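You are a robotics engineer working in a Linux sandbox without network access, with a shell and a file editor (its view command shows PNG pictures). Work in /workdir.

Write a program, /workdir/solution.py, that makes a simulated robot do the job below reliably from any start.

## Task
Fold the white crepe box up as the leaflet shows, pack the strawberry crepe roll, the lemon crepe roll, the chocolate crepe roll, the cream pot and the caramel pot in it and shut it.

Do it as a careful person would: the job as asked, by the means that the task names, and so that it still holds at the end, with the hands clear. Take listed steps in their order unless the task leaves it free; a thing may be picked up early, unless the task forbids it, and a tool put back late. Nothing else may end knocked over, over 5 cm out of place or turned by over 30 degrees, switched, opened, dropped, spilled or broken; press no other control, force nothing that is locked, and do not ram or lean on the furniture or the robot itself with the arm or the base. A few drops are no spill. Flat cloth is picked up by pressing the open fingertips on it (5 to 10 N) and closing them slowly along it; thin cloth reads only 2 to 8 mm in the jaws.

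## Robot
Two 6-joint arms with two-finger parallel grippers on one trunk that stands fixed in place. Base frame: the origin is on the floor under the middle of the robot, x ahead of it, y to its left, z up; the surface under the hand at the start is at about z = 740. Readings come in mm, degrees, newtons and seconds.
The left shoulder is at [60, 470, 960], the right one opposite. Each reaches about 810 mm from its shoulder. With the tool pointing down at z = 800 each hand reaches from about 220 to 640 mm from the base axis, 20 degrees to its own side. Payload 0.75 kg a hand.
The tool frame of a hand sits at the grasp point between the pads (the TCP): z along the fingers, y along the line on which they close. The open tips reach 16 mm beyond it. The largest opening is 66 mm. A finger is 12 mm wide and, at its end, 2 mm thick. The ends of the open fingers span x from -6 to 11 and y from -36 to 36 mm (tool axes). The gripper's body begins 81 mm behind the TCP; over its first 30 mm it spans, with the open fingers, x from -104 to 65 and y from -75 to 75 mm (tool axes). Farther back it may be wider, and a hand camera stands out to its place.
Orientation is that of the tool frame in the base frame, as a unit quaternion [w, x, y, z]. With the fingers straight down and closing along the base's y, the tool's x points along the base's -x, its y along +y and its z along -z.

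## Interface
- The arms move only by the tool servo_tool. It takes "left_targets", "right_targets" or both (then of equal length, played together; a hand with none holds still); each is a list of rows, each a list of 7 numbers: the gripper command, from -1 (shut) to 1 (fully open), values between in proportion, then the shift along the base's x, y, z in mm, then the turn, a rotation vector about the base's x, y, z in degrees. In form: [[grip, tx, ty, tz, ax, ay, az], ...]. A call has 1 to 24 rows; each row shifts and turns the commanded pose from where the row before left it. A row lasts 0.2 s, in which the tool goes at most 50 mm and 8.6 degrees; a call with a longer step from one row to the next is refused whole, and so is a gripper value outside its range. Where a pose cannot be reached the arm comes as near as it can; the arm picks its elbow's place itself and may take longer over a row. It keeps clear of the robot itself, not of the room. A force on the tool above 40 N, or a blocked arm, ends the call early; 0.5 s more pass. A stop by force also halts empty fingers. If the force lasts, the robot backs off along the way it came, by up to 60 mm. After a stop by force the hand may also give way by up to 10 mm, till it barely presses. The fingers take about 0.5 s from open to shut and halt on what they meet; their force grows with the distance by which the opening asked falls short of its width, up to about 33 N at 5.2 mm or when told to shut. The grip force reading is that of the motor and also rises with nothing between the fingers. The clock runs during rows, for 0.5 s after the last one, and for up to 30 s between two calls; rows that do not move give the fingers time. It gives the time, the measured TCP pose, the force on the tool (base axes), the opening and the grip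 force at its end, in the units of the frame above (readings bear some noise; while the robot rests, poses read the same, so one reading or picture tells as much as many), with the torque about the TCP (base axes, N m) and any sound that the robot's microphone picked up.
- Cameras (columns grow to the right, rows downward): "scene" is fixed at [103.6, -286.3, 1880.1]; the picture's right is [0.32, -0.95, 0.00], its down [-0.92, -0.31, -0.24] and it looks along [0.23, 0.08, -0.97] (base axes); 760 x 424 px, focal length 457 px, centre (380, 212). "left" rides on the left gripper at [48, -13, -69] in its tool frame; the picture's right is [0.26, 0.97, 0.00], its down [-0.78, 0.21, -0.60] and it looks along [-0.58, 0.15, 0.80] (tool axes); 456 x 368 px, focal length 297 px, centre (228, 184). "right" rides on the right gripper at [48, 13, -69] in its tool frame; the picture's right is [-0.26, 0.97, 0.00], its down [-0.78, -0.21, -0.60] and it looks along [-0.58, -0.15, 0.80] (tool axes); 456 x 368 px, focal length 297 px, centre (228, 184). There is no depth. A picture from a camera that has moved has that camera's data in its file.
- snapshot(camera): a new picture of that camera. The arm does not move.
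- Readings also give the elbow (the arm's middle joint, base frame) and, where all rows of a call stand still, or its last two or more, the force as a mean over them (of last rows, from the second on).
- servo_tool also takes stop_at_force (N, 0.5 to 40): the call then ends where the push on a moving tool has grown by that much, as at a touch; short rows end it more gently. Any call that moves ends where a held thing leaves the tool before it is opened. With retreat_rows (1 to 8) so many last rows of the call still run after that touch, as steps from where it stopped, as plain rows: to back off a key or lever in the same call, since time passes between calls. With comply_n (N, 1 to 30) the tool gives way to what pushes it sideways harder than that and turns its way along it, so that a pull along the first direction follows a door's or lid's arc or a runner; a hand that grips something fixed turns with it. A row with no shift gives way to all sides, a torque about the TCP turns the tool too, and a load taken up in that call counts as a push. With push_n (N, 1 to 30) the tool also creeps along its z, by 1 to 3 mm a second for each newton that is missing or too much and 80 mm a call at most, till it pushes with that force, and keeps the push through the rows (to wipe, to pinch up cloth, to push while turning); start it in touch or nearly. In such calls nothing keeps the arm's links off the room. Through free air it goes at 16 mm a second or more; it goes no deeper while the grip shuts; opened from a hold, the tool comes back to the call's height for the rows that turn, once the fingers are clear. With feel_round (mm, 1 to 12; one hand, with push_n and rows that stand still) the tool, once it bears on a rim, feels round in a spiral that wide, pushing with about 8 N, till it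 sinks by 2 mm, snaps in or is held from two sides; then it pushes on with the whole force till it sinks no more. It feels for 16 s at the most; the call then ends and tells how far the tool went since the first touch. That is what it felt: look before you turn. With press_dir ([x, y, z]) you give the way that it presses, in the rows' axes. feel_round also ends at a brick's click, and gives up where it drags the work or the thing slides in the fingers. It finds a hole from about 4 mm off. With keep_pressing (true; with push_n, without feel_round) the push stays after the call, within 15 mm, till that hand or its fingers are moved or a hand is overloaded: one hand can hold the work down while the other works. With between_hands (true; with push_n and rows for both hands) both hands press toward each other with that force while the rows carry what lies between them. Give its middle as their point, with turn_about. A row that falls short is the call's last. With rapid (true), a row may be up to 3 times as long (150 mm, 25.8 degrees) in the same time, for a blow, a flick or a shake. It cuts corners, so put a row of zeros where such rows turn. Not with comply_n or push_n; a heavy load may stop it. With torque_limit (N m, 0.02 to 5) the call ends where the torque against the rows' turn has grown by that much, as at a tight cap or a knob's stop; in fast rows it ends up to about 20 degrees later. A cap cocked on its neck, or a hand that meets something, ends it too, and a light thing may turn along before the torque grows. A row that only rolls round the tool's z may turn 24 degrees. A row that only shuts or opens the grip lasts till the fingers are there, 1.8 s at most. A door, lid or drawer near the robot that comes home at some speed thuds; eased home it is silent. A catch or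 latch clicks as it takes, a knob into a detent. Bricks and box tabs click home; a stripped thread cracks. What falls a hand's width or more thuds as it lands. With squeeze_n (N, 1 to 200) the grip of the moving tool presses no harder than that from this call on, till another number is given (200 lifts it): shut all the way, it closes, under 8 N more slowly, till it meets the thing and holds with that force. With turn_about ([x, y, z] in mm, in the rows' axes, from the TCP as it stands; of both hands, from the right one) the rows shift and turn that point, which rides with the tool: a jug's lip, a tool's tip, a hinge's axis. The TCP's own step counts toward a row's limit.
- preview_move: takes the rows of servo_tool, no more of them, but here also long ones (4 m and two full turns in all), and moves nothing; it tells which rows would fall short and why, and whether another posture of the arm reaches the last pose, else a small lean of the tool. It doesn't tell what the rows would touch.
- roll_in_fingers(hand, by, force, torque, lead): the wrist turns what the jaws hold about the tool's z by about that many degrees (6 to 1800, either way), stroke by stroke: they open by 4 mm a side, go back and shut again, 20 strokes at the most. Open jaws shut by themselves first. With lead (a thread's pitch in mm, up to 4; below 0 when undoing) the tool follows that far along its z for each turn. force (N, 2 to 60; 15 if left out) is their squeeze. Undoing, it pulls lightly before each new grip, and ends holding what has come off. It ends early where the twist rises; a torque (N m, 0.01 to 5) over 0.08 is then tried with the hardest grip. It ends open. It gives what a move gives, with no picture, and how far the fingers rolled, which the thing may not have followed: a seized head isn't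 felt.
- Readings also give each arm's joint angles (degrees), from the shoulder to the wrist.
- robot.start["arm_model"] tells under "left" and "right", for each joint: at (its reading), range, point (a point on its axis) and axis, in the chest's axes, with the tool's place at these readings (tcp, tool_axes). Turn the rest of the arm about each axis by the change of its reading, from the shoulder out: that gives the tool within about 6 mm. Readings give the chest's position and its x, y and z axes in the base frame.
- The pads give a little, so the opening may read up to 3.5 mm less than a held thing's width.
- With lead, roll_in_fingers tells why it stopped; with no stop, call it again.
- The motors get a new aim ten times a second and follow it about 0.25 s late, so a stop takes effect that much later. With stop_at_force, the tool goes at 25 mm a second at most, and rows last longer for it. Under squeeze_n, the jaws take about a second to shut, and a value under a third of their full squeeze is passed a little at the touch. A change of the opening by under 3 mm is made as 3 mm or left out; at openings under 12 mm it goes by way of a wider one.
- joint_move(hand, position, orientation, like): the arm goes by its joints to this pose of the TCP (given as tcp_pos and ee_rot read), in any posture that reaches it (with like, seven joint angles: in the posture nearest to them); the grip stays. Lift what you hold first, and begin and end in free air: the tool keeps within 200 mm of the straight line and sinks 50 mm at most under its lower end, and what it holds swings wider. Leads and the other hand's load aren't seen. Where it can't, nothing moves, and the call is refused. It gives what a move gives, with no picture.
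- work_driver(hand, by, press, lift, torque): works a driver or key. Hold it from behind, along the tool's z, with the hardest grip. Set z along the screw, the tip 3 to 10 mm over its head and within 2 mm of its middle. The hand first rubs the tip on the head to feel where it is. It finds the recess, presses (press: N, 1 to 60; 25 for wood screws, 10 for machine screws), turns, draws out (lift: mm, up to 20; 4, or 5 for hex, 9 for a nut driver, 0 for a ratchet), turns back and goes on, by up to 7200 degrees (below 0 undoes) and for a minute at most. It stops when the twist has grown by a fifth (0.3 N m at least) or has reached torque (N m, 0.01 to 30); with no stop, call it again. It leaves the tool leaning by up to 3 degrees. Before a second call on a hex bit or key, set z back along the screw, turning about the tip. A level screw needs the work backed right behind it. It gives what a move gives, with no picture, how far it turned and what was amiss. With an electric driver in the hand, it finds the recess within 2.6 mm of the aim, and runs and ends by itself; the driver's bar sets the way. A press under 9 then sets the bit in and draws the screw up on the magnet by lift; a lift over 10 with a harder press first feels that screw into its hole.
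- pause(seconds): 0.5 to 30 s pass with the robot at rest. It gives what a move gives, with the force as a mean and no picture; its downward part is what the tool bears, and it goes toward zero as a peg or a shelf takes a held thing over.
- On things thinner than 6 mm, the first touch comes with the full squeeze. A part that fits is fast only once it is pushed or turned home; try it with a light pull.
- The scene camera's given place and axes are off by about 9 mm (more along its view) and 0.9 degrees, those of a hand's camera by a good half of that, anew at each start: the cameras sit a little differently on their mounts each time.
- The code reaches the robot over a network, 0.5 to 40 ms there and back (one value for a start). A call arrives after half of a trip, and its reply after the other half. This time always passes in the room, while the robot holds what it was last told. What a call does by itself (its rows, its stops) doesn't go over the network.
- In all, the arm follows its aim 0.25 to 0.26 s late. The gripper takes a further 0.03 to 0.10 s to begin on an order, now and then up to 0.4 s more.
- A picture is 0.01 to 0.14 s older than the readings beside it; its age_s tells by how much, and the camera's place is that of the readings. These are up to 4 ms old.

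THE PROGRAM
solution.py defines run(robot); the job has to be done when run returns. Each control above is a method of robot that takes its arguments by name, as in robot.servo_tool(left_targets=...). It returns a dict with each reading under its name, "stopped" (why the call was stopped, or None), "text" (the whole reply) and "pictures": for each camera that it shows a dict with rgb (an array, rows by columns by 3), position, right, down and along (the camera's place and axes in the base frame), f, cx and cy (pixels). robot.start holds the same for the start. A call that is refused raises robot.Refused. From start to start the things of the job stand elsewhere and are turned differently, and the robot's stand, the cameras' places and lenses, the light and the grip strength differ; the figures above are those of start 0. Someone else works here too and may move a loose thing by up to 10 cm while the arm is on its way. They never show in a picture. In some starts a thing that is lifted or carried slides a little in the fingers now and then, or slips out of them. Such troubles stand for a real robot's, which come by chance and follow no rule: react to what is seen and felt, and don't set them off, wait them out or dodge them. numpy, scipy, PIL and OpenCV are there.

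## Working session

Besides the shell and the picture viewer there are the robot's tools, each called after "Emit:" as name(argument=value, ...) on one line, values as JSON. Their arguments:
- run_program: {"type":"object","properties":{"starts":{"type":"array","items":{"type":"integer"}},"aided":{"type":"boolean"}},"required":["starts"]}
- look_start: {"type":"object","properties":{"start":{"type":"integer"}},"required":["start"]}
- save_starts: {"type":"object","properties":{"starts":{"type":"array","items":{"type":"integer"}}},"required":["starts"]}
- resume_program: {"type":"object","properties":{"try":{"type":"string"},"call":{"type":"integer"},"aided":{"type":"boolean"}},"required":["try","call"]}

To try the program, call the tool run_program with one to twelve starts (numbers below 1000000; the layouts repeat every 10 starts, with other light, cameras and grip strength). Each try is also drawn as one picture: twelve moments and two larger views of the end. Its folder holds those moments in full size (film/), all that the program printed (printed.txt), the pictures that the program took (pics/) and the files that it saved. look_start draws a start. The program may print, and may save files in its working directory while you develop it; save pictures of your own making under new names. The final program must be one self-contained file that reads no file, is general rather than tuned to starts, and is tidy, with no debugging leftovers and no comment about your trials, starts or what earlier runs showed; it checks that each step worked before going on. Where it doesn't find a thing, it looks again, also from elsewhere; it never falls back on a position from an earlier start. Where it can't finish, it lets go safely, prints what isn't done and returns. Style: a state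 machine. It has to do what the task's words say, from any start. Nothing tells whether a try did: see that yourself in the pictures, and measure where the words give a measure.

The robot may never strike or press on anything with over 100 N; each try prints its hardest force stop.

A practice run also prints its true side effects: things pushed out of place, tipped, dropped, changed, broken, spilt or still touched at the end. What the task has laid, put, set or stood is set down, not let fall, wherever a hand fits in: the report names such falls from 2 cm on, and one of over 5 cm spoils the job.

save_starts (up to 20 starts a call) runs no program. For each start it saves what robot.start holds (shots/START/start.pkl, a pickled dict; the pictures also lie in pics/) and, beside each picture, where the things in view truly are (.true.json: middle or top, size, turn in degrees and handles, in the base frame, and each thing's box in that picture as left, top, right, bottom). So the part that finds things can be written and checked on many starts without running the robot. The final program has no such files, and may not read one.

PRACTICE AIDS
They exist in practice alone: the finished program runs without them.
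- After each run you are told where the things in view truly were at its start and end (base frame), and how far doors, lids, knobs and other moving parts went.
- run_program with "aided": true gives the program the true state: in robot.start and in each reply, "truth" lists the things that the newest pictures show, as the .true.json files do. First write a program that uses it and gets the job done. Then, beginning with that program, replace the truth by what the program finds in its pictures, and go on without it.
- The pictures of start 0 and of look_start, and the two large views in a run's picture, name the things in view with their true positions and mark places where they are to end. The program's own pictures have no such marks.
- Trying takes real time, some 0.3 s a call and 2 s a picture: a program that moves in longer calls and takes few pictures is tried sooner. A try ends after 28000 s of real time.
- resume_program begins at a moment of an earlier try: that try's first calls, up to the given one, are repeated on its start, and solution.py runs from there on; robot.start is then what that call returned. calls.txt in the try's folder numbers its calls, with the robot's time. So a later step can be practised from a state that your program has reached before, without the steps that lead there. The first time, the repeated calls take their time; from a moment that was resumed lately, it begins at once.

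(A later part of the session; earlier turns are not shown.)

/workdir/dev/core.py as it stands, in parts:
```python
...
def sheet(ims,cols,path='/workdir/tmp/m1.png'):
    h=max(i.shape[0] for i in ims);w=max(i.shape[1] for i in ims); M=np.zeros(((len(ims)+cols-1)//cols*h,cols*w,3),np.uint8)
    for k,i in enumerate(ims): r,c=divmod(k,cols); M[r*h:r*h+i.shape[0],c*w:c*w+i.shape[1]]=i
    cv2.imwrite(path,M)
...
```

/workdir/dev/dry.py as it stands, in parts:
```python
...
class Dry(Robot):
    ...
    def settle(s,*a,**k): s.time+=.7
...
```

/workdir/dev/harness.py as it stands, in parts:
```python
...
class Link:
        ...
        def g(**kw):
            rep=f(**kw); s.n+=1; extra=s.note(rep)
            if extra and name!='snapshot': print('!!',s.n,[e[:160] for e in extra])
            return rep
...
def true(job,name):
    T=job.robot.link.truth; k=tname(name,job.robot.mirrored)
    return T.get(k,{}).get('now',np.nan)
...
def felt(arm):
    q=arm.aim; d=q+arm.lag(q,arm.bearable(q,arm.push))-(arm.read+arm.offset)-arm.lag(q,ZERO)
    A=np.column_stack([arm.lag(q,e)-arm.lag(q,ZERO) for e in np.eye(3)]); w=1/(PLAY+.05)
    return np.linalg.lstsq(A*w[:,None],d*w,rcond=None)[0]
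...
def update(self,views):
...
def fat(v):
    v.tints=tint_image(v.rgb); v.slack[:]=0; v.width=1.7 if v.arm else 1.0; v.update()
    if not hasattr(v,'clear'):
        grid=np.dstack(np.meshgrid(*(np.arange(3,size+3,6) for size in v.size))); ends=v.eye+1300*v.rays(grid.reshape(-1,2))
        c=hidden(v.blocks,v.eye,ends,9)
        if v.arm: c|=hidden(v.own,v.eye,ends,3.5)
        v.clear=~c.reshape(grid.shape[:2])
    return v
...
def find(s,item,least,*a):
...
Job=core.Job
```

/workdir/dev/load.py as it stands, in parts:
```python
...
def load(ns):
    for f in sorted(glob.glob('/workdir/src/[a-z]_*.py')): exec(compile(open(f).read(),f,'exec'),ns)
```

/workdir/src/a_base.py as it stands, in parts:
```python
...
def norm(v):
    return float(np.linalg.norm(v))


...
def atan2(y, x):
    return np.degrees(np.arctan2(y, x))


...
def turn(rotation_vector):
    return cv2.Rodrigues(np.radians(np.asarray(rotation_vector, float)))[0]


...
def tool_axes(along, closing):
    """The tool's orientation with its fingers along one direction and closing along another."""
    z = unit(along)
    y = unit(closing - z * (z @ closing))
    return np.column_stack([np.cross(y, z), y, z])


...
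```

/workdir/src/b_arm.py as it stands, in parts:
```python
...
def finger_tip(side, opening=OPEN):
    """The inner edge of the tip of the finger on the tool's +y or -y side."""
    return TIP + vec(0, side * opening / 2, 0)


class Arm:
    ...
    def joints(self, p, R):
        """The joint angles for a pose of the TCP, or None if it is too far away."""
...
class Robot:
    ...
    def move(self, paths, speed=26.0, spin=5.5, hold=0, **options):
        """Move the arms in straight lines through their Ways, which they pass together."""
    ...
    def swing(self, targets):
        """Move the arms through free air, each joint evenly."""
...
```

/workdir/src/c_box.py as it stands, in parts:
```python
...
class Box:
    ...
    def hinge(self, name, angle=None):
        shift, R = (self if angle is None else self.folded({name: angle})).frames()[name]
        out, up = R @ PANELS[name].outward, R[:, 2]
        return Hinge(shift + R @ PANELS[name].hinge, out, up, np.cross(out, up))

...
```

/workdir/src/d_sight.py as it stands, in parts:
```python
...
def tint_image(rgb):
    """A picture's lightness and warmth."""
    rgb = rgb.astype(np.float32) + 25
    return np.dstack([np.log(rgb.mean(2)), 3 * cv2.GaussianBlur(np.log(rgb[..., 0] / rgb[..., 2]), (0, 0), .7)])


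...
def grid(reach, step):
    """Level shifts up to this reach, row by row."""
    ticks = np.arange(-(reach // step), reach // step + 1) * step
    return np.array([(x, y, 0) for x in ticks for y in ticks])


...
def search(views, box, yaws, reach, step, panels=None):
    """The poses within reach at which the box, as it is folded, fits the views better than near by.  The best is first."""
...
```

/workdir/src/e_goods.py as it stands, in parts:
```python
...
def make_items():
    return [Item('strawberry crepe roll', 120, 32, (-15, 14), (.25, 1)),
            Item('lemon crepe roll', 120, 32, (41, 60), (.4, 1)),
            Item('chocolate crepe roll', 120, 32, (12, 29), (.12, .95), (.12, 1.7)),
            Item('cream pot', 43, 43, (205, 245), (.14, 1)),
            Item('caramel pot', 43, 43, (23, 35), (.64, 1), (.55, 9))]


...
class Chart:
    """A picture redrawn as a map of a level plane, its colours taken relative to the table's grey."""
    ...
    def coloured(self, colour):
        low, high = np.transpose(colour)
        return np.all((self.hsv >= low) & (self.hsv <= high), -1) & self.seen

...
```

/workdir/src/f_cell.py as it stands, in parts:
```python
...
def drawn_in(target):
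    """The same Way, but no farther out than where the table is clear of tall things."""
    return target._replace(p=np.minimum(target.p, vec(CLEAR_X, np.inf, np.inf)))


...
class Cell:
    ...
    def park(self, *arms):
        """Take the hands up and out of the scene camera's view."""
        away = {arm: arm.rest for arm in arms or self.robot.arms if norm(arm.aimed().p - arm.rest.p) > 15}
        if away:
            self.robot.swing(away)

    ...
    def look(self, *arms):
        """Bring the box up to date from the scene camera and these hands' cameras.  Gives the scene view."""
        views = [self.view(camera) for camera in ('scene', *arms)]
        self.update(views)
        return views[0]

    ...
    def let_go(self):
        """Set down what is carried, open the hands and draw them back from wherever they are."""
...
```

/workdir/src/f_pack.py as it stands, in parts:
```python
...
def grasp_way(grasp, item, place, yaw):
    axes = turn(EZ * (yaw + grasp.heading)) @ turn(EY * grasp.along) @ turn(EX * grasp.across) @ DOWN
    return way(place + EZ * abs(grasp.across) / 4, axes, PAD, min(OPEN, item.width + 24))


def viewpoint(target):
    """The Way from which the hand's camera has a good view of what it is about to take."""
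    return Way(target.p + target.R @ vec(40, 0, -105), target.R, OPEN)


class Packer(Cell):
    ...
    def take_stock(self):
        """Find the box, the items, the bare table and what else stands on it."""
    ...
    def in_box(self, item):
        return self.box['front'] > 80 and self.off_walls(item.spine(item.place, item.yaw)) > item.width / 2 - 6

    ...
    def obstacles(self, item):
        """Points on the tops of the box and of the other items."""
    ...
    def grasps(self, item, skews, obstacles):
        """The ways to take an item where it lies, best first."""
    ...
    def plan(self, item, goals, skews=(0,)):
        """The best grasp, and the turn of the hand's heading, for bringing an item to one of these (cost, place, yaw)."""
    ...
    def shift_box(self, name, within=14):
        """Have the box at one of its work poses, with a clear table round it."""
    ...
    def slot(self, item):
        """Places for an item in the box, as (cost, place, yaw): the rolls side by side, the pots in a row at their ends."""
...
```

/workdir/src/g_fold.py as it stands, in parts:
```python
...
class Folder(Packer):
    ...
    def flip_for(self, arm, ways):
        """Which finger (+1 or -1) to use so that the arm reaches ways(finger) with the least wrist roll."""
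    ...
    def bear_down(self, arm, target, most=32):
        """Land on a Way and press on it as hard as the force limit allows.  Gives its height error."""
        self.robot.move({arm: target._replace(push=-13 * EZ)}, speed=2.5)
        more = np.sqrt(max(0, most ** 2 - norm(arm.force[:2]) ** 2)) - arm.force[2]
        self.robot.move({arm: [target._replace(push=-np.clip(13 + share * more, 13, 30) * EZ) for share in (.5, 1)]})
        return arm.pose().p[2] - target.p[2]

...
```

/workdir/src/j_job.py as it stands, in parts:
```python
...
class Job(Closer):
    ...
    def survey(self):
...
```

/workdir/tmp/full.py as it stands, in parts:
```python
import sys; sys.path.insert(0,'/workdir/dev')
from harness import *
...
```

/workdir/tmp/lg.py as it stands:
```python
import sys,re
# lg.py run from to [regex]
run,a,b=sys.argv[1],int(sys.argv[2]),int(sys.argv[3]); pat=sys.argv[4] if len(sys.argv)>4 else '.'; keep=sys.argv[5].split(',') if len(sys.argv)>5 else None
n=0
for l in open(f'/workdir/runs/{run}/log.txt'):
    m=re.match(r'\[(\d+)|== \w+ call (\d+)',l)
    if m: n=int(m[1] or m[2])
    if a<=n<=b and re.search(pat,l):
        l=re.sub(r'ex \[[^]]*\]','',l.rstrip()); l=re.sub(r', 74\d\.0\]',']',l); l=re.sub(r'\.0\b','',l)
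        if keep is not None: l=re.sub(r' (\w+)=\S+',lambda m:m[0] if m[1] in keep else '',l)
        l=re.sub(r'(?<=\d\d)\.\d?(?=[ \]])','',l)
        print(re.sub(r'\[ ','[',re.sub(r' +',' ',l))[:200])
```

```bash
cd /workdir; cat > tmp/f2.py <<'E'
import sys; sys.path.insert(0,'/workdir/dev')
from harness import *
ims=[]
for a in sys.argv[1:]:
    run,call=a.split('/'); d=pickle.load(open(f'runs/{run}/find_{int(call):04d}.pkl','rb')); v=fat(d['view']) if 0 else d['view']
    v.tints=None; v.update()
    it=next(i for i in make_items() if i.name==d['item']); h=d['half']
    c=Chart(v,d['grey'],d['middle'],(h,h),2); f=c.find(it,0)
    t=np.array(d['truth']['centre'])*d['flip']; t[2]=TABLE+12
    pts=t+grid(12,4)+ (np.r_[(f[0]-t)[:2],0] if f and norm((f[0]-t)[:2])<15 else 0)
    print(a,it.name,'score %.2f'%c.score,'grey',d['grey'],'hsv',[np.percentile(c.at(c.hsv[...,k],pts),(10,50,90)).round(2).tolist() for k in range(3)])
    own=c.coloured(it.colour).astype(np.uint8)*255; own[~c.seen]=90
    ims+=[v.rgb[...,::-1],cv2.resize(np.dstack([own]*3),(368,368))]
sheet(ims,4)
E
python3 tmp/f2.py 108_start19/947 108_start19/951 108_start30/667 108_start19/931
```

```text
108_start19/947 caramel pot score 0.63 grey [99. 96. 94.] hsv [[22.87, 26.59, 28.21], [0.51, 0.66, 0.88], [1.04, 1.12, 1.31]]
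108_start19/951 caramel pot score 0.22 grey [99. 96. 94.] hsv [[21.16, 23.28, 27.11], [0.32, 0.56, 0.71], [0.81, 1.17, 1.38]]
108_start30/667 chocolate crepe roll score 0.27 grey [91. 84. 77.] hsv [[19.72, 21.06, 31.51], [0.18, 0.64, 0.74], [0.59, 0.93, 1.94]]
108_start19/931 caramel pot score 0.96 grey [99. 96. 94.] hsv [[28.09, 29.53, 30.54], [0.5, 0.9, 0.94], [1.3, 1.54, 1.74]]
```

View /workdir/tmp/m1.png

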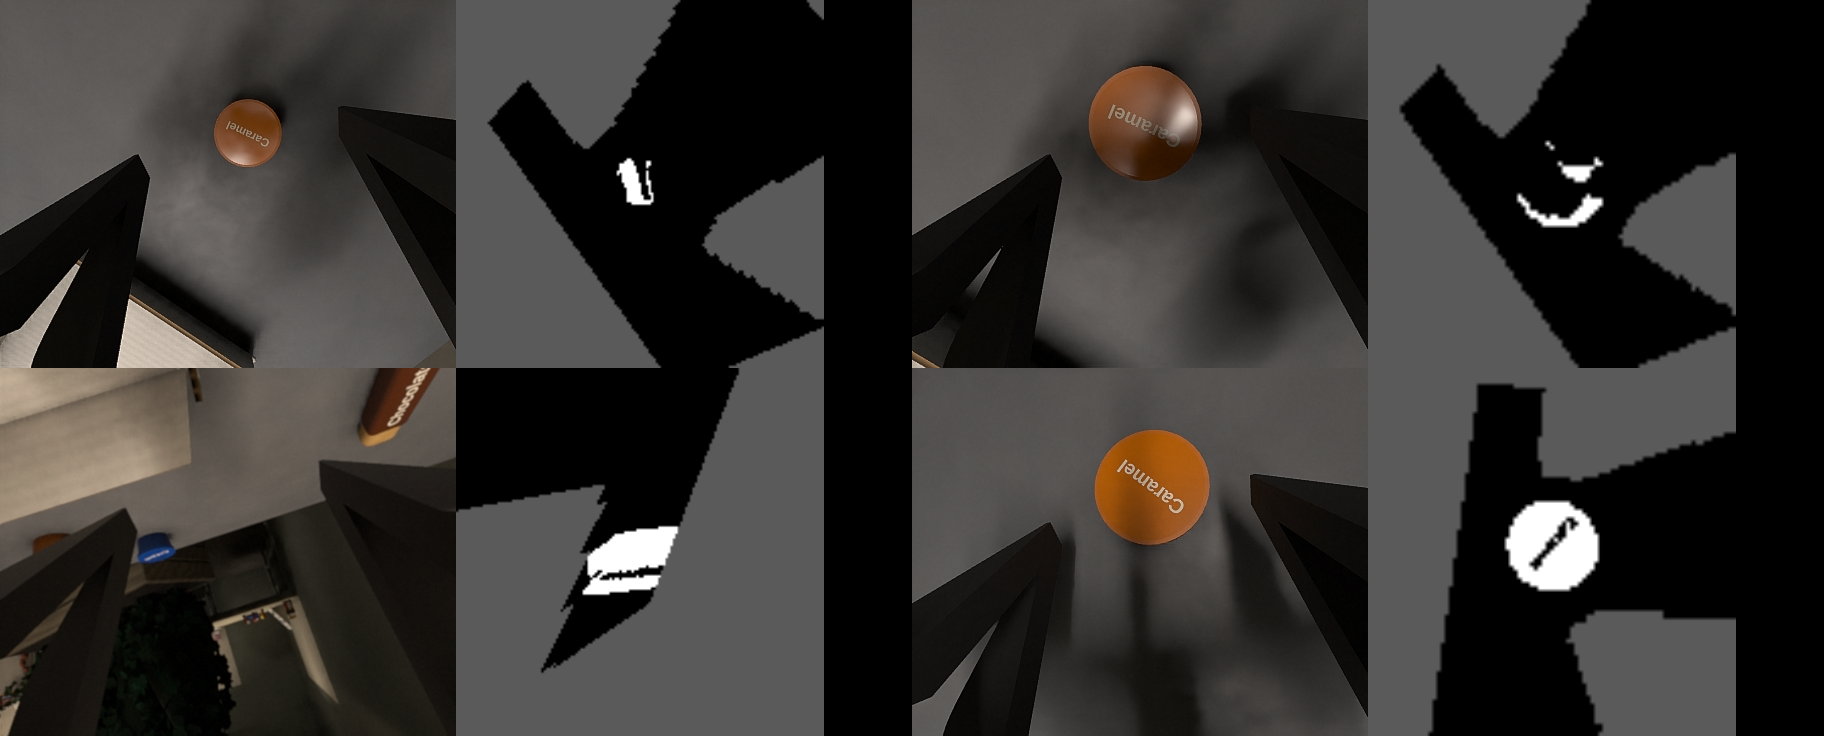

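```bash
cd /workdir; cat > tmp/f3.py <<'E'
import sys,glob; sys.path.insert(0,'/workdir/dev')
from harness import *
from collections import defaultdict
R=defaultdict(list); F=defaultdict(list)
def loose(it):
    it=copy(it); (h0,h1),(s0,s1),v=it.colour; it.colour=((h0-5,h1),(min(s0,.33),s1),v); return it
for f in sorted(glob.glob('runs/108_*/find_*.pkl')):
    d=pickle.load(open(f,'rb')); v=d['view']
    if not v.arm or not d['truth']: continue
    if 'start19' in f and int(f[-8:-4])>990: continue
    v.update(); h=d['half']; c=Chart(v,d['grey'],d['middle'],(h,h),2)
    t=np.array(d['truth']['centre'])*d['flip']
    for it in make_items():
        if it.name==d['item']:
            r=[]
            for i in (it,loose(it)):
                p=c.find(i,-1); r+=[c.score,norm((p[0]-t)[:2])]
            R[it.name].append(r)
            if r[2]<.6 or r[3]>14: print(f[5:],it.name[:5],np.round(r,2).tolist())
        elif it.name.startswith('caramel') and 'choc' in d['item'] or 'caramel' in d['item'] and 'choc' in it.name:
            r=[]
            for i in (it,loose(it)):
                p=c.find(i,-1); r+=[c.score*(norm((p[0]-t)[:2])<65)]
            F[it.name].append(r)
for k,v in R.items(): v=np.array(v); print(k,len(v),'p5/p50',np.percentile(v,(5,50,95),axis=0).round(2).tolist())
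for k,v in F.items(): print('false',k,np.percentile(v,(50,90,100),axis=0).round(2).tolist())
E
python3 tmp/f3.py
cat > tmp/p1.py <<'E'
import sys,glob; sys.path.insert(0,'/workdir/dev')
from harness import *
def offline(run,call):
    n,truth,j=pickle.load(open(f'runs/{run}/st_{call}.pkl','rb'))
    f=next(f for f in sorted(glob.glob(f'runs/{run}/look_*.pkl')) if int(f[-8:-4])>call)
    d=pickle.load(open(f,'rb')); v=d['views'][0]; v.tints=tint_image(v.rgb); v.error=j.scene_error; v.update()
    j.box=d['post']; j.park=lambda *a:None; j.look=lambda *a:v; j.take_stock(); return j
if __name__=='__main__':
  for a in sys.argv[1:]:
    run,call=a.split('/'); j=offline(run,int(call)); it=next(i for i in j.items if not j.in_box(i)); ob=j.obstacles(it)
    t=time.time(); g=j.grasps(it,(0,),ob); plan=j.plan(it,j.slot(it))
    print(a,it.name,it.place,it.yaw,len(g),[(round(x.cost,1),)+x[2:] for x in g[:5]],'plan',plan and (round(plan[0].cost,1),plan[0][2:],plan[1:]),'%.1fs'%(time.time()-t))
    if g:
        x=(plan or g)[0]; T=grasp_way(x,it,it.place,it.yaw)
        for w in (drawn_in(viewpoint(T)),viewpoint(T),T._replace(p=T.p-32*T.R[:,2]),T): print('   ',x.arm.joints(w.p,w.R))
E
python3 tmp/p1.py 108_start30/647 108_start30/667 108_start30/692 108_start30/711 108_start27/716 108_start19/922
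```

```text
108_start0/find_0628.pkl choco [0.0, 10.3, 0.0, 10.3]
108_start15/find_0063.pkl straw [0.7, 16.12, 0.7, 16.12]
108_start15/find_0691.pkl straw [0.73, 14.87, 0.73, 14.87]
108_start15/find_0732.pkl lemon [0.84, 14.14, 0.84, 14.14]
108_start16/find_0070.pkl choco [0.07, 11.18, 0.07, 11.18]
108_start19/find_0090.pkl straw [0.0, 79.06, 0.0, 79.06]
108_start19/find_0869.pkl lemon [0.75, 14.32, 0.75, 14.32]
108_start19/find_0890.pkl choco [0.81, 15.0, 0.81, 15.0]
108_start2/find_0042.pkl straw [0.75, 14.56, 0.75, 14.56]
108_start2/find_0624.pkl lemon [0.74, 16.03, 0.71, 16.03]
108_start3/find_0816.pkl straw [0.74, 15.13, 0.74, 15.13]
108_start3/find_0860.pkl choco [0.73, 19.0, 0.74, 19.0]
108_start30/find_0667.pkl choco [0.27, 1.0, 0.27, 1.0]
108_start4/find_0082.pkl straw [0.75, 17.2, 0.75, 17.2]
108_start4/find_0647.pkl straw [0.76, 16.55, 0.76, 16.55]
108_start4/find_0667.pkl lemon [0.75, 16.49, 0.75, 16.49]
108_start9/find_0654.pkl choco [0.74, 16.03, 0.74, 16.03]
cream pot 54 p5/p50 [[0.91, 0.65, 0.91, 0.65], [0.98, 5.0, 0.98, 5.0], [1.0, 9.93, 1.0, 9.93]]
chocolate crepe roll 74 p5/p50 [[0.73, 1.7, 0.73, 1.7], [0.91, 7.0, 0.91, 7.0], [0.98, 13.15, 0.98, 13.15]]
strawberry crepe roll 63 p5/p50 [[0.73, 2.24, 0.73, 2.24], [0.95, 7.07, 0.95, 7.07], [0.98, 16.03, 0.98, 16.03]]
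lemon crepe roll 63 p5/p50 [[0.73, 2.0, 0.73, 2.02], [0.94, 6.4, 0.94, 6.4], [0.98, 14.03, 0.99, 14.03]]
caramel pot 52 p5/p50 [[0.24, 1.41, 0.78, 1.8], [0.89, 6.69, 0.97, 6.08], [0.97, 12.1, 0.99, 10.05]]
false caramel pot [[0.0, 0.65], [0.0, 0.72], [0.04, 0.83]]
false chocolate crepe roll [[0.03, 0.03], [0.42, 0.42], [0.62, 0.62]]
108_start30/647 chocolate crepe roll [ 480. -518.  752.] 152.0 36 [(np.float64(6.4), 180, -40, 0), (np.float64(6.5), 0, 40, 0), (np.float64(7.4), 0, 30, 0), (np.float64(7.6), 180, -20, 0), (np.float64(7.9), 0, 20, 0)] plan (np.float64(7.6), (180, -20, 0), (0, array([343.5,  17.1, 755.2]), np.float64(88.94115924203344))) 0.2s
    [  3.7   5.5 131.  -22.5  28.1  50.2]
    [  3.7   5.5 131.  -22.5  28.1  50.2]
    [ -1.7  21.5 120.7 -24.5  21.5  47.9]
    [ -2.5  27.5 118.5 -28.7  17.9  51.7]
108_start30/667 chocolate crepe roll [ 622. -429.  752.] 98.0 33 [(np.float64(8.6), 0, 40, -10), (np.float64(9.6), 180, -40, 10), (np.float64(9.8), 0, 40, 0), (np.float64(10.0), 180, -40, 0), (np.float64(11.1), 0, 30, -10)] plan (np.float64(12.1), (180, -20, 0), (0, array([343.5,  17.1, 755.2]), np.float64(88.905602676354))) 0.3s
    [ 24.   28.5  93.7 -21.3  65.  116.3]
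    [ 18.6  53.7  46.8 -19.8  83.7 103.5]
    [ 12.3  55.6  53.9 -20.9  73.1 100.9]
    [ 11.2  58.4  54.5 -21.4  69.7 101.2]
108_start30/692 chocolate crepe roll [ 502. -558.  752.] 152.0 33 [(np.float64(9.2), 0, 40, 0), (np.float64(9.3), 180, -40, 0), (np.float64(10.5), 0, 40, 10), (np.float64(10.6), 180, -20, 0), (np.float64(10.9), 180, -20, 10)] plan (np.float64(10.6), (180, -20, 0), (0, array([343.5,  17.2, 755.2]), np.float64(88.90479880623157))) 0.2s
    [ -3.8   8.8 126.3 -17.6  27.7  38.6]
    [ -3.8   8.8 126.3 -17.6  27.7  38.6]
    [ -7.7  24.7 114.7 -17.9  22.7  35.7]
    [ -8.3  30.4 112.3 -20.2  19.5  37.8]
108_start30/711 chocolate crepe roll [ 564. -482.  752.] 174.0 26 [(np.float64(12.6), 0, 40, 10), (np.float64(13.2), 180, -40, -10), (np.float64(13.5), 0, 30, 10), (np.float64(13.7), 180, -30, -10), (np.float64(14.8), 180, -40, 10)] plan (np.float64(15.6), (180, -20, 0), (0, array([343.5,  17.2, 755.2]), np.float64(88.91487006170556))) 0.2s
    [  0.5  14.  118.3  -4.7  27.9  10.3]
    [  0.5  15.4 116.   -4.6  28.8  10.1]
    [ -0.5  31.1 102.2  -4.2  26.8   8.9]
    [-0.6 36.5 99.4 -4.5 24.2  9.1]
108_start27/716 strawberry crepe roll [358. 560. 752.] 30.0 38 [(np.float64(1.9), 180, 30, 0), (np.float64(2.5), 180, 30, 10), (np.float64(2.6), 180, 40, 0), (np.float64(3.6), 180, 30, -10), (np.float64(3.6), 180, 40, -10)] plan (np.float64(2.5), (180, 30, 10), (0, array([450.3,  12.6, 755.2]), np.float64(89.83936475272282))) 0.3s
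    [-24.8 -14.7 152.9  33.8  13.3 151.4]
    [-24.8 -14.7 152.9  33.8  13.3 151.4]
    [-20.9   8.4 155.8 160.3  16.2  26.8]
    [-20.1  17.8 152.2 166.5  21.6  21.2]
108_start19/922 caramel pot [ 577. -483.  752.] 0.0 114 [(np.float64(5.3), 100, 40, 0), (np.float64(5.5), 80, 40, 0), (np.float64(6.0), 120, 30, 0), (np.float64(6.3), 100, 30, 0), (np.float64(6.3), 120, 20, 0)] plan (np.float64(6.3), (120, 20, 0), (0, array([377.3, -81.2, 755.2]), np.float64(89.28466812559056))) 0.4s
    [  7.3  16.4 108.1 -24.3  50.1 -97.8]
    [   5.9   32.    82.1  -21.3   59.3 -104.2]
    [  7.3  39.2  86.8 -24.8  48.7 -97. ]
    [  6.1  43.4  85.5 -25.9  45.7 -96.5]
```

```bash
cd /workdir; for a in "15 99 116" "8 96 111" "15 412 426" "16 200 221" "19 713 727" "4 355 406"; do set -- $a; echo "# $1"; python3 tmp/lg.py 108_start$1 $2 $3 '^\[|!!' sN,wN,wF,front,rim,inner | cut -c1-140; done; sed -n 104,108p runs/108_start15/calls.txt;  sed -n 99,103p runs/108_start8/calls.txt
```

```text
# 15
[99 t159] look s0.93 box [399 12 -21] [403, 8] 158
[99] find caram by scene 0.67 [6. 15] [694 -282 750]
[100 t159] look s0.93 box [399 12 -21] [403, 8] 158
[100] find caram by scene 0.68 [6. 15] [694 -282 750]
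[103 t164] look s0.95 l0.93 box [400 10 -21] [403, 8] 158
!! 108 ['stopped in row 9 (right hand): the force on the tool passed its limit at 40 N (the readings are from after the stop); the commanded
[108 t171] box [400 10 -21] [391, 48] 164
[116 t181] look s0.95 box [386 49 -14] [390, 47] 164
# 8
[96 t149] look s0.98 box [340 122 -18] [338, 122] 162
[97 t149] look s0.98 box [340 122 -18] [338, 122] 162
[100 t155] look s0.98 l0.83 box [340 122 -18] [338, 122] 162
!! 103 ['stopped in row 3 (right hand): the force on the tool passed its limit at 40 N (the readings are from after the stop); the commanded
[103 t159] box [340 122 -18] [341, 124] 162
[111 t170] look s0.98 box [342 123 -18 ] [341, 123] 162
# 15
[417] landed 742 741 r at [279 -299 741] err [0.3 1.8 0.3] F [-6.2 -3. 29] op 58 wN=0.3
[418] squeezed 742 741 r at [283 -299 741] err [0.5 1.6 0. ] F [-9.3 -4.3 27] op 50 wN=0.6
!! 420 ['stopped in row 5 (right hand): the force on the tool passed its limit at 40 N (the readings are from after the stop); the commanded
[420 t623] box [403 -14 -1.4] [408, -18] 178 front=90/90 rim=86/86 inner=92/94 sN=88/89 wN=-0/1
[426 t630] look s0.87 box [404 -13 -0.4] [408, -18] 179 front=90/90 rim=86/86 inner=92/94 sN=88/89 wN=-5/1
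# 16
[201 t296] look s0.91 l0.96 box [405 124 -0.4] [405, 126] -180 
[209] landed 742 738 l at [280 195 740] err [0.7 -2. -0.1] F [-2.5 2.5 26 ] op 65 sN=0.1
[210] squeezed 742 738 l at [282 195 740] err [0.4 -1.9 -0.1] F [-7. 4.4 24] op 61 sN=0.2
[212] squeezed 742 737 l at [283 195 740 ] err [-0. -1.8 0.1] F [-8.8 6. 27] op 61 sN=0.5
!! 213 ['stopped in row 11 (left hand): the force on the tool passed its limit at 40 N (the readings are from after the stop); the commanded
[213 t312] box [405 124 -0.4] [408, 125] 180 sN=-0/47
[221 t323] look s0.91 box [415 121 -1.4] [414, 121] 179 sN=19/20
# 19
[713 t1031] look s0.88 r0.93 box [386 -0.3 -2.2] [382, 0] 178 front=91/90 rim=86/84 inner=92/95 sN=84/89 wN=89/95 wF=34/33
[716 t1032] look s0.88 r0.93 box [387 -0.1 -2.3] [382, 0] 178 front=91/90 rim=85/84 inner=92/95 sN=84/89 wN=89/95 wF=34/33
[720] landed inset 24 bend 158 r at [480 -295 743] err [-1.5 -1.9 1.4] F [0.3 0.1 25] op 66 wF=33
!! 721 ['stopped in row 2 (right hand): the force on the tool passed its limit at 40 N (the readings are from after the stop); the commanded
[721 t1039] box [387 -0.1 -2.3] [383, 0] 178 front=91/90 rim=85/84 inner=92/95 sN=84/89 wN=89/95 wF=34/33
[727 t1047] look s0.88 box [387 -0.3 -2.2] [383, 0] 177 front=91/90 rim=85/84 inner=92/95 sN=84/89 wN=89/95 wF=34/33
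# 4
[356] fork 120 l at [416 92 779] err [-2.3 0.9 -3.3] F [-7.3 6.5 3.1] op 38 front=88 rim=6.6 inner=119.1
[357] fork 150 l at [416 94 770] err [-2.4 -2.6 3.4] F [-9.7 8.3 11] op 26 front=90 rim=15 inner=129.3
[358] fork 175 l at [416 100 767] err [-2.2 -3.6 8.2] F [-14 12 12] op 14 front=90 rim=43 inner=124.1
[359] shut l at [416 102 766 ] err [-2.3 -3.6 7.7] F [1.1 -2.7 1.1] op 11 front=90 rim=49 inner=122.8
[363] above 8.3 r at [309 123 807] err [-1.6 -0.7 -2.8] F [5.2 8.2 -6.5] op 0 front=90 rim=58 inner=120.5
!! 366 ['stopped in row 3 (right hand): the force on the tool passed its limit at 41 N (the readings are from after the stop); the commanded
[366 t546] box [374 2. 0.4] [372, 3] 179 front=34/90 rim=0/69 inner=71/111 sN=83/88
[374 t558] look s0.97 box [374 -3.3 -2.1] [373, -2] 178 front=55/52 rim=26/34 inner=76/75 sN=83/86
[383 t572] look s0.96 l0.96 box [376 -0.1 -2. ] [375, -1] 178 front=55/52 rim=26/34 inner=76/75 sN=83/86
[386] in l at [426 115 797] err [0.2 0.6 -1.4] F [0.3 -0.1 -4.9] op 66 front=51 rim=34 inner=75
[387] up l at [422 78 804] err [-2.4 -3. -1.7] F [-6.3 7.9 3.4] op 66 front=88 rim=34 inner=74.9
[389] fork 120 l at [424 87 780] err [-0.4 0.2 -1.8] F [2.1 -1.6 5.8] op 39 front=86 rim=37 inner=89.1
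[390] fork 150 l at [420 90 762 ] err [-4.5 -3.6 -4.9] F [-9.5 6.9 4.2] op 26 front=89 rim=47 inner=108.3
!! 391 ['stopped in row 9 (left hand): the held thing left the tool; the commanded pose is now the measured one']
[392] fork 175 l at [424 96 761 ] err [-0.9 -4.3 1.9] F [-13 9.5 -4.1] op 11 front=90 rim=55 inner=119.8
[393] shut l at [425 97 761] err [-0.3 -4.6 3.1] F [8.4 -7.3 -7.6] op 8.3 front=90 rim=58 inner=120.5
[397] above 8.3 r at [318 123 805] err [-0.5 -0.7 -4.2] F [5. 8.2 -6.3] op 0 front=90 rim=59 inner=120
[401] pressed 8.6 [9.6 -7.5 0.1] 761 r at [320 122 795] err [3.7 3. 13] F [5. 9.8 33] op 0 front=90 rim=71 inner=108.6
!! 402 ['heard: click, click']
[402] pressed 8.6 [4.2 -5.2 12] 760 r at [319 121 794] err [3.4 2.3 12] F [4.9 10 33] op 0 front=90 rim=80 inner=99.9
[406 t616] look s0.96 box [382 -1.2 -1.6] [382, 0] 178 front=91/90 rim=86/84 inner=93/96 sN=89/89
104 165.9 s servo_tool
105 166.6 s servo_tool
106 167.3 s servo_tool
107 168.6 s servo_tool
108 170.8 s servo_tool
99 155.4 s snapshot
100 155.4 s snapshot
101 156.7 s servo_tool
102 158.0 s servo_tool
103 159.1 s servo_tool
```

```bash
cd /workdir; cat > tmp/e2.py <<'E'
import sys,re,glob,numpy as np
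rows=[]
for R in sorted(glob.glob(f'runs/{sys.argv[1]}_start*')):
    for blk in re.split(r'^== ',open(R+'/log.txt').read(),flags=re.M):
        sq=re.findall(r'(?:landed|squeezed) ([\d.]+) ([\d.]+) [lr] at .* F \[(.*?)\] ex \[(.*?)\] op (\S+) (\w+)=(\S+)',blk); ro=re.search(r'rolled.*=(\S+)',blk)
        if len(sq)==3 and ro:
            f=lambda s:np.array(s.split(),float)
            rows.append((sq[0][5],float(ro[1]),R.split('start')[1],' | '.join('%.1f z%+.1f F%3.0f,%2.0f ex%3.0f,%2.0f op%.0f a%s'%(float(s[0])-float(s[1]),float(s[0])-float(sq[0][0]),f(s[2])[0],f(s[2])[2],f(s[3])[0],f(s[3])[2],float(s[4]),s[6]) for s in sq)))
for r in sorted(rows):
    if r[0] in sys.argv[2].split(','): print(r[0],'%2.0f'%r[1],r[2].rjust(2),r[3])
E
python3 tmp/e2.py 108 wF,wN | awk 'NR%2==1 || $2>3' ; python3 tmp/e2.py 108 sF | head -8
```

```text
wF  0 16 2.1 z+0.0 F -3,25 ex  3,-28 op60 a1.0 | 1.6 z+0.0 F 13,14 ex -4,-19 op56 a2.1 | 2.4 z+0.1 F 13,14 ex -4,-19 op51 a0.9
wF  0 19 1.9 z+0.0 F  1,27 ex  3,-20 op61 a0.9 | 1.2 z+0.4 F 13,17 ex -7,-17 op54 a2.0 | 2.1 z+0.2 F 14,16 ex -6,-20 op49 a1.0
wF  0 19 1.9 z+0.0 F -6,27 ex  4,-22 op60 a0.2 | 1.5 z+0.1 F  4,18 ex -3,-22 op57 a1.0 | 2.1 z+0.2 F 13,16 ex -6,-19 op53 a0.9
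wF  0  3 1.6 z+0.0 F -2,28 ex -3,-13 op60 a0.2 | 1.3 z+0.2 F 13,17 ex -8,-15 op56 a1.0 | 1.8 z+0.2 F 14,16 ex-12,-11 op52 a1.6
wF  0  3 1.7 z+0.0 F  4,30 ex -4,-16 op62 a0.9 | 1.6 z+0.1 F  8,16 ex -6,-17 op56 a1.6 | 2.3 z+0.2 F 13,17 ex -9,-16 op53 a0.9
wF  0  3 2.0 z+0.0 F -7,25 ex -1,-16 op60 a0.2 | 1.7 z+0.2 F 12,17 ex -6,-19 op56 a1.0 | 2.1 z+0.1 F 13,18 ex -9,-17 op50 a1.1
wF  0 27 2.8 z+0.0 F  3,27 ex  6,-27 op61 a0.2 | 2.2 z+0.1 F  8,17 ex  2,-26 op56 a1.1 | 2.2 z-0.1 F  9,16 ex -6,-20 op49 a1.0
wF  0 27 1.6 z+0.0 F  5,30 ex -4,-18 op61 a0.4 | 1.0 z+0.3 F 12,17 ex-12,-10 op55 a1.0 | 2.2 z+0.2 F 10,18 ex -7,-18 op52 a1.0
wF  1 16 2.2 z+0.0 F  6,29 ex  3,-24 op60 a0.6 | 1.6 z+0.1 F 14,17 ex -4,-22 op56 a1.7 | 2.1 z+0.2 F 12,16 ex -4,-24 op48 a1.1
wF  1  3 2.1 z+0.0 F  3,29 ex -1,-18 op60 a0.3 | 1.9 z-0.1 F 10,18 ex -5,-19 op55 a1.0 | 2.2 z-0.1 F 12,17 ex-11,-14 op50 a1.1
wF  3  0 1.5 z+0.0 F  8,29 ex -1,-21 op60 a0.8 | 1.1 z+0.3 F 12,16 ex -7,-18 op54 a1.6 | 1.8 z+0.4 F 14,17 ex -8,-17 op50 a1.2
wF  5 19 2.0 z+0.0 F  2,29 ex  9,-32 op60 a0.2 | 1.7 z+0.2 F 13,17 ex  4,-31 op56 a1.1 | 2.2 z+0.1 F 11,15 ex  3,-31 op48 a0.7
wF  6 15 2.0 z+0.0 F  2,26 ex  5,-28 op60 a0.8 | 1.6 z+0.4 F 11,15 ex  0,-25 op55 a1.9 | 2.3 z+0.5 F 13,15 ex  2,-28 op48 a1.0
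wF  8 16 2.4 z+0.0 F  2,28 ex  3,-25 op60 a0.8 | 1.8 z+0.3 F 13,15 ex -6,-17 op57 a2.0 | 2.7 z+0.3 F 13,16 ex -3,-21 op51 a0.7
wF  8 27 2.4 z+0.0 F -2,27 ex  4,-24 op60 a0.5 | 2.1 z+0.4 F  9,19 ex  2,-27 op55 a1.3 | 2.6 z+0.3 F 12,17 ex  4,-32 op47 a0.9
wF  9  9 1.8 z+0.0 F  0,28 ex -1,-24 op60 a0.8 | 1.8 z-0.1 F 12,12 ex -2,-21 op56 a1.1 | 2.2 z-0.1 F 10,14 ex -7,-16 op50 a0.9
wF 12  4 2.1 z+0.0 F  0,26 ex  2,-25 op60 a0.4 | 1.8 z-0.1 F 12,14 ex -1,-24 op56 a1.0 | 2.4 z+0.1 F  6,14 ex -4,-21 op50 a0.7
wF 13  3 2.0 z+0.0 F -0,27 ex  1,-22 op60 a1.5 | 1.5 z+0.0 F 11,18 ex -5,-21 op56 a2.4 | 2.4 z+0.1 F 11,18 ex -3,-23 op51 a1.7
wF 18  1 2.0 z+0.0 F -7,29 ex  5,-25 op60 a0.2 | 1.6 z+0.4 F 11,19 ex -2,-22 op58 a1.1 | 2.5 z+0.4 F 13,18 ex -1,-25 op55 a0.6
wF 24 30 1.8 z+0.0 F -5,27 ex  5,-27 op61 a0.6 | 1.1 z+0.2 F  7,17 ex -6,-18 op58 a1.9 | 2.0 z+0.0 F 12,15 ex -4,-20 op52 a0.9
wF 50  2 2.9 z+0.0 F -2,29 ex  2,-25 op60 a0.5 | 2.5 z+0.3 F 12,16 ex  2,-27 op56 a1.1 | 2.7 z+0.2 F 14,16 ex -3,-25 op49 a0.7
wF 51  8 1.9 z+0.0 F  2,29 ex  5,-27 op61 a0.5 | 1.4 z+0.1 F 10,17 ex -3,-20 op56 a1.5 | 2.2 z+0.1 F  6,16 ex -2,-23 op50 a0.8
wF 54  0 1.7 z+0.0 F  2,29 ex  2,-23 op60 a2.8 | 1.5 z+0.3 F  7,17 ex -1,-23 op55 a3.6 | 2.2 z+0.4 F 11,16 ex  2,-27 op52 a2.7
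wF 54 19 1.7 z+0.0 F -0,27 ex  3,-22 op60 a4.7 | 1.7 z+0.2 F  8,14 ex  0,-25 op56 a5.2 | 2.4 z+0.3 F  9,14 ex -0,-25 op50 a4.6
wF 56 16 2.2 z+0.0 F -1,27 ex  4,-27 op61 a7.9 | 1.6 z+0.1 F 12,14 ex -4,-20 op57 a9.0 | 2.2 z-0.2 F 13,14 ex -6,-18 op50 a8.0
wF 58 15 2.0 z+0.0 F  2,30 ex  3,-23 op61 a6.4 | 1.5 z+0.5 F  5,18 ex -5,-19 op57 a7.5 | 1.9 z+0.0 F 15,18 ex -9,-15 op52 a7.1
wF 60 27 1.8 z+0.0 F  4,26 ex  0,-26 op60 a8.5 | 2.0 z+0.2 F  7,16 ex  4,-31 op53 a8.7 | 1.9 z+0.3 F 13,14 ex -6,-21 op48 a9.0
wF 61  9 1.3 z+0.0 F -5,28 ex -1,-21 op60 a9.0 | 1.1 z+0.4 F 11,17 ex -4,-20 op56 a9.8 | 1.8 z+0.4 F 12,16 ex -8,-16 op53 a9.1
wF 64  4 2.6 z+0.0 F -4,29 ex  6,-23 op61 a12.2 | 2.1 z+0.1 F  5,19 ex  1,-25 op57 a13.0 | 2.6 z+0.0 F 13,16 ex  1,-27 op50 a12.6
wN  4 19 1.2 z+0.0 F -9,31 ex  4,-27 op59 a0.7 | 1.1 z+0.0 F -6,24 ex  2,-24 op51 a1.0 | 1.7 z+0.0 F-12,34 ex  6,-30 op51 a1.2
wN 51  1 2.5 z+0.0 F -8,25 ex  2,-18 op59 a0.5 | 2.3 z-0.2 F -8,27 ex -0,-15 op52 a0.6 | 3.0 z-0.2 F -9,30 ex  2,-19 op51 a1.3
wN 52 27 1.6 z+0.0 F -3,27 ex -4,-11 op60 a0.2 | 1.2 z+0.1 F -8,25 ex  0,-19 op53 a0.5 | 1.5 z-0.1 F-10,26 ex  9,-34 op49 a1.4
wN 52 16 2.5 z+0.0 F -7,27 ex  3,-20 op59 a0.4 | 2.0 z+0.2 F -6,25 ex  3,-23 op49 a0.7 | 2.7 z-0.2 F -8,26 ex  4,-24 op47 a1.2
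wN 52 30 1.3 z+0.0 F -5,20 ex  2,-22 op60 a0.2 | 1.2 z-0.1 F -6,21 ex  4,-24 op51 a0.3 | 1.7 z-0.1 F -8,21 ex  8,-33 op47 a1.4
wN 52  0 1.6 z+0.0 F -4,27 ex  1,-23 op60 a0.2 | 1.3 z+0.0 F -8,26 ex  4,-27 op54 a0.6 | 2.0 z-0.1 F-10,34 ex  6,-28 op49 a1.0
wN 52  2 0.4 z+0.0 F -4,23 ex  1,-19 op59 a0.2 | 0.4 z-0.3 F -5,25 ex  2,-20 op51 a0.5 | 1.3 z+0.0 F -7,24 ex  1,-15 op49 a1.5
wN 53 15 1.2 z+0.0 F -6,31 ex  2,-23 op59 a1.3 | 1.0 z-0.1 F -8,28 ex  2,-22 op51 a1.5 | 1.8 z+0.1 F -6,29 ex  5,-29 op48 a1.1
wN 53  8 1.3 z+0.0 F -5,29 ex  1,-19 op60 a0.8 | 1.1 z+0.0 F -7,30 ex  2,-22 op53 a1.2 | 1.6 z-0.1 F-10,32 ex  8,-35 op49 a1.4
wN 53  9 1.0 z+0.0 F -8,30 ex  3,-22 op60 a0.3 | 0.7 z+0.1 F -4,29 ex  7,-36 op50 a0.5 | 1.4 z+0.2 F -9,28 ex  8,-35 op48 a1.5
wN 53  3 2.8 z+0.0 F -8,24 ex  0,-23 op60 a0.4 | 2.6 z+0.1 F -4,21 ex -1,-16 op54 a0.7 | 3.0 z+0.0 F -6,21 ex  4,-24 op52 a1.0
wN 53  4 2.8 z+0.0 F -6,28 ex -0,-20 op59 a0.4 | 2.2 z-0.2 F -8,25 ex  3,-24 op52 a0.9 | 2.7 z-0.2 F -8,23 ex  7,-31 op49 a1.5
wN 56 19 1.3 z+0.0 F -8,27 ex  4,-28 op59 a3.8 | 1.1 z+0.1 F -6,22 ex  2,-24 op51 a4.3 | 1.7 z+0.1 F -8,27 ex  4,-26 op49 a4.5
wN 74  1 3.0 z+0.0 F -6,26 ex -1,-19 op59 a20.7 | 2.5 z+0.0 F -3,21 ex  1,-22 op49 a21.3 | 3.0 z+0.1 F -9,26 ex  4,-28 op47 a22.5
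wN 76  2 0.8 z+0.0 F -4,22 ex  3,-24 op60 a22.2 | 0.7 z+0.0 F -5,20 ex  6,-31 op49 a22.9 | 1.5 z-0.1 F -6,23 ex  5,-27 op45 a23.4
sF  0  3 1.9 z+0.0 F  6,28 ex  2,-28 op65 a0.1 | 1.9 z+0.1 F 12,12 ex  0,-24 op61 a0.0 | 2.5 z+0.2 F 11,13 ex -2,-22 op55 a0.3
sF  7 19 1.8 z+0.0 F  3,30 ex  2,-20 op66 a0.1 | 1.6 z+0.0 F  0,21 ex -0,-24 op63 a0.5 | 2.1 z+0.1 F 13,18 ex -5,-21 op57 a0.8
sF 11 16 1.8 z+0.0 F  4,26 ex -0,-20 op66 a0.1 | 1.4 z-0.1 F 12,18 ex -6,-18 op62 a0.7 | 1.9 z+0.0 F  8,17 ex -7,-19 op54 a0.7
sF 13  3 1.7 z+0.0 F -2,30 ex  2,-25 op66 a0.1 | 1.4 z-0.1 F 10,16 ex -5,-20 op61 a0.8 | 2.2 z+0.0 F 12,17 ex -7,-18 op56 a1.0
sF 16 15 2.1 z+0.0 F  0,26 ex  1,-24 op65 a0.2 | 1.5 z+0.1 F  9,16 ex -7,-18 op62 a0.9 | 2.4 z-0.1 F 12,16 ex -4,-21 op56 a0.4
sF 22  9 1.6 z+0.0 F  3,29 ex  0,-19 op66 a0.2 | 1.3 z+0.3 F 12,18 ex -5,-19 op64 a0.6 | 1.9 z+0.1 F 12,17 ex-10,-13 op59 a0.9
sF 51  2 2.1 z+0.0 F  4,29 ex  2,-22 op66 a0.2 | 1.9 z+0.2 F 10,16 ex -1,-24 op63 a0.5 | 2.5 z+0.3 F 12,16 ex -2,-24 op55 a0.4
sF 51  0 1.3 z+0.0 F -7,27 ex  4,-26 op66 a0.1 | 1.2 z+0.3 F  4,16 ex -2,-23 op61 a0.6 | 1.8 z+0.2 F 10,16 ex -2,-24 op54 a0.5
```

```bash
cd /workdir; cat > solution.py <<'E'
import sys; sys.path.insert(0,'/workdir/dev')
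from harness import *
def trial(self,arm,name,along,inw=2,sq=11,rock=-2,after=-1,slow=5,down=23,inset=10,loose=-1,roll=12.5,lift=.8):
    robot=self.robot; start=0
    flat = self.box.hinge(name, 0)
    span, rise = np.array([flat.out, flat.up]) @ (self.box.lip(name, start) - flat.origin)
    foot, top = -min(inset, OPEN - 5 - span), CARD / 2 - 1
    wide, hover, push = min(OPEN, span - foot + 7), 1.1, -down * EZ - inw * flat.out
    tilt = atan2(CARD - hover, wide)
    def at(flip, lean, opening=wide, height=0.0, grip=None, push=None):
        flat = self.box.hinge(name, 0)
        place = flat.origin + flat.axis * along + flat.out * foot + flat.up * (top + height)
        axes = turn(flat.axis * (lean - tilt)) @ tool_axes(-flat.up, flat.out * flip)
        return way(place, axes, finger_tip(-flip, opening), opening if grip is None else grip, push)
    def close(lean, opening):
        robot.move({arm: at(flip, lean, opening, grip=span - 5, push=push)}, speed=1.3, hold=4, squeeze_n=sq)
        return arm.opening, (arm.place(finger_tip(-flip, arm.opening)) - self.box.hinge(name, 0).origin) @ flat.out
    def rolled(lean, share=1.0):
        inset = max(0, held + 1 - span)
        opening = held - inset * (1 - cos(lean)) - inset * sin(lean) * (rise + inset * sin(lean) / 2) / span
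        return at(flip, lean, opening, grip=min(span, opening) - 5, push=push * share)
    flip = self.flip_for(arm, lambda flip: [at(flip, 0), at(flip, 50), at(flip, 0, height=90)])
    above = lambda: at(flip, 0, height=70)
    robot.swing({arm: above()}); self.box[name]=0; self.look(arm)
    robot.move({arm: at(flip, 0, height=9)}, speed=15); robot.settle(arm)
    robot.move({arm: at(flip, 2.5, push=-18 * EZ)}, speed=2.5)
    inner = arm.place(finger_tip(-flip, wide))[2]
    robot.move({arm: at(flip, -2.5, height=2, push=-18 * EZ)}, spin=2)
    tilt = min(4.5, atan2(inner - arm.place(finger_tip(flip, wide))[2] - hover, wide))
    robot.move({arm: at(flip, 0, height=3)})
    top += self.bear_down(arm, at(flip, 0), 29)
    out=[]
    def rec(): out.append('op%.1f a%.1f ex%.0f,%.0f'%(arm.opening,true(self,name),*felt(arm)[[0,2]]))
    try:
        rec(); held, foot = close(0, span - foot); rec()
        robot.move({arm: at(flip, rock, held, lift, held + loose, -20 * EZ)}, hold=2); rec()
        held, foot = close(after, held); rec()
        robot.move({arm: [rolled(step) for step in np.r_[np.arange(slow/2, roll, slow), roll]]}, spin=8.3); rec()
        res=true(self,name)
        robot.move({arm: [rolled(step,.5) for step in (8,4,0)]})
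    except Trouble as e: res=-1
    robot.move({arm: at(flip, 0, arm.opening, 3, arm.grip)})
    robot.move({arm: at(flip, 0, arm.opening, 8, wide)}, hold=1, squeeze_n=200)
    return res,' | '.join(out)
V=[{},dict(inw=7),dict(sq=17),dict(rock=-4,after=-3,lift=1.8),dict(loose=3.5),dict(inw=-3),dict(slow=1.5),dict(down=14),dict(inset=4),dict(inw=7,sq=17),dict(sq=7),{}]
@experiment
def run(robot):
    j=Job(Link(robot)); j.survey(); j.shift_box('lid'); j.park()
    for k,v in enumerate(V):
        j.shift_box('lid',22); j.park(j.left)
        try: r=trial(j,j.right,('wing',FAR),30,**v); print('RES',k,v,'%.1f'%r[0],r[1])
        except Trouble as e: print('RES',k,v,'trouble',e); j.let_go()
E
```

```text
(no output)
```

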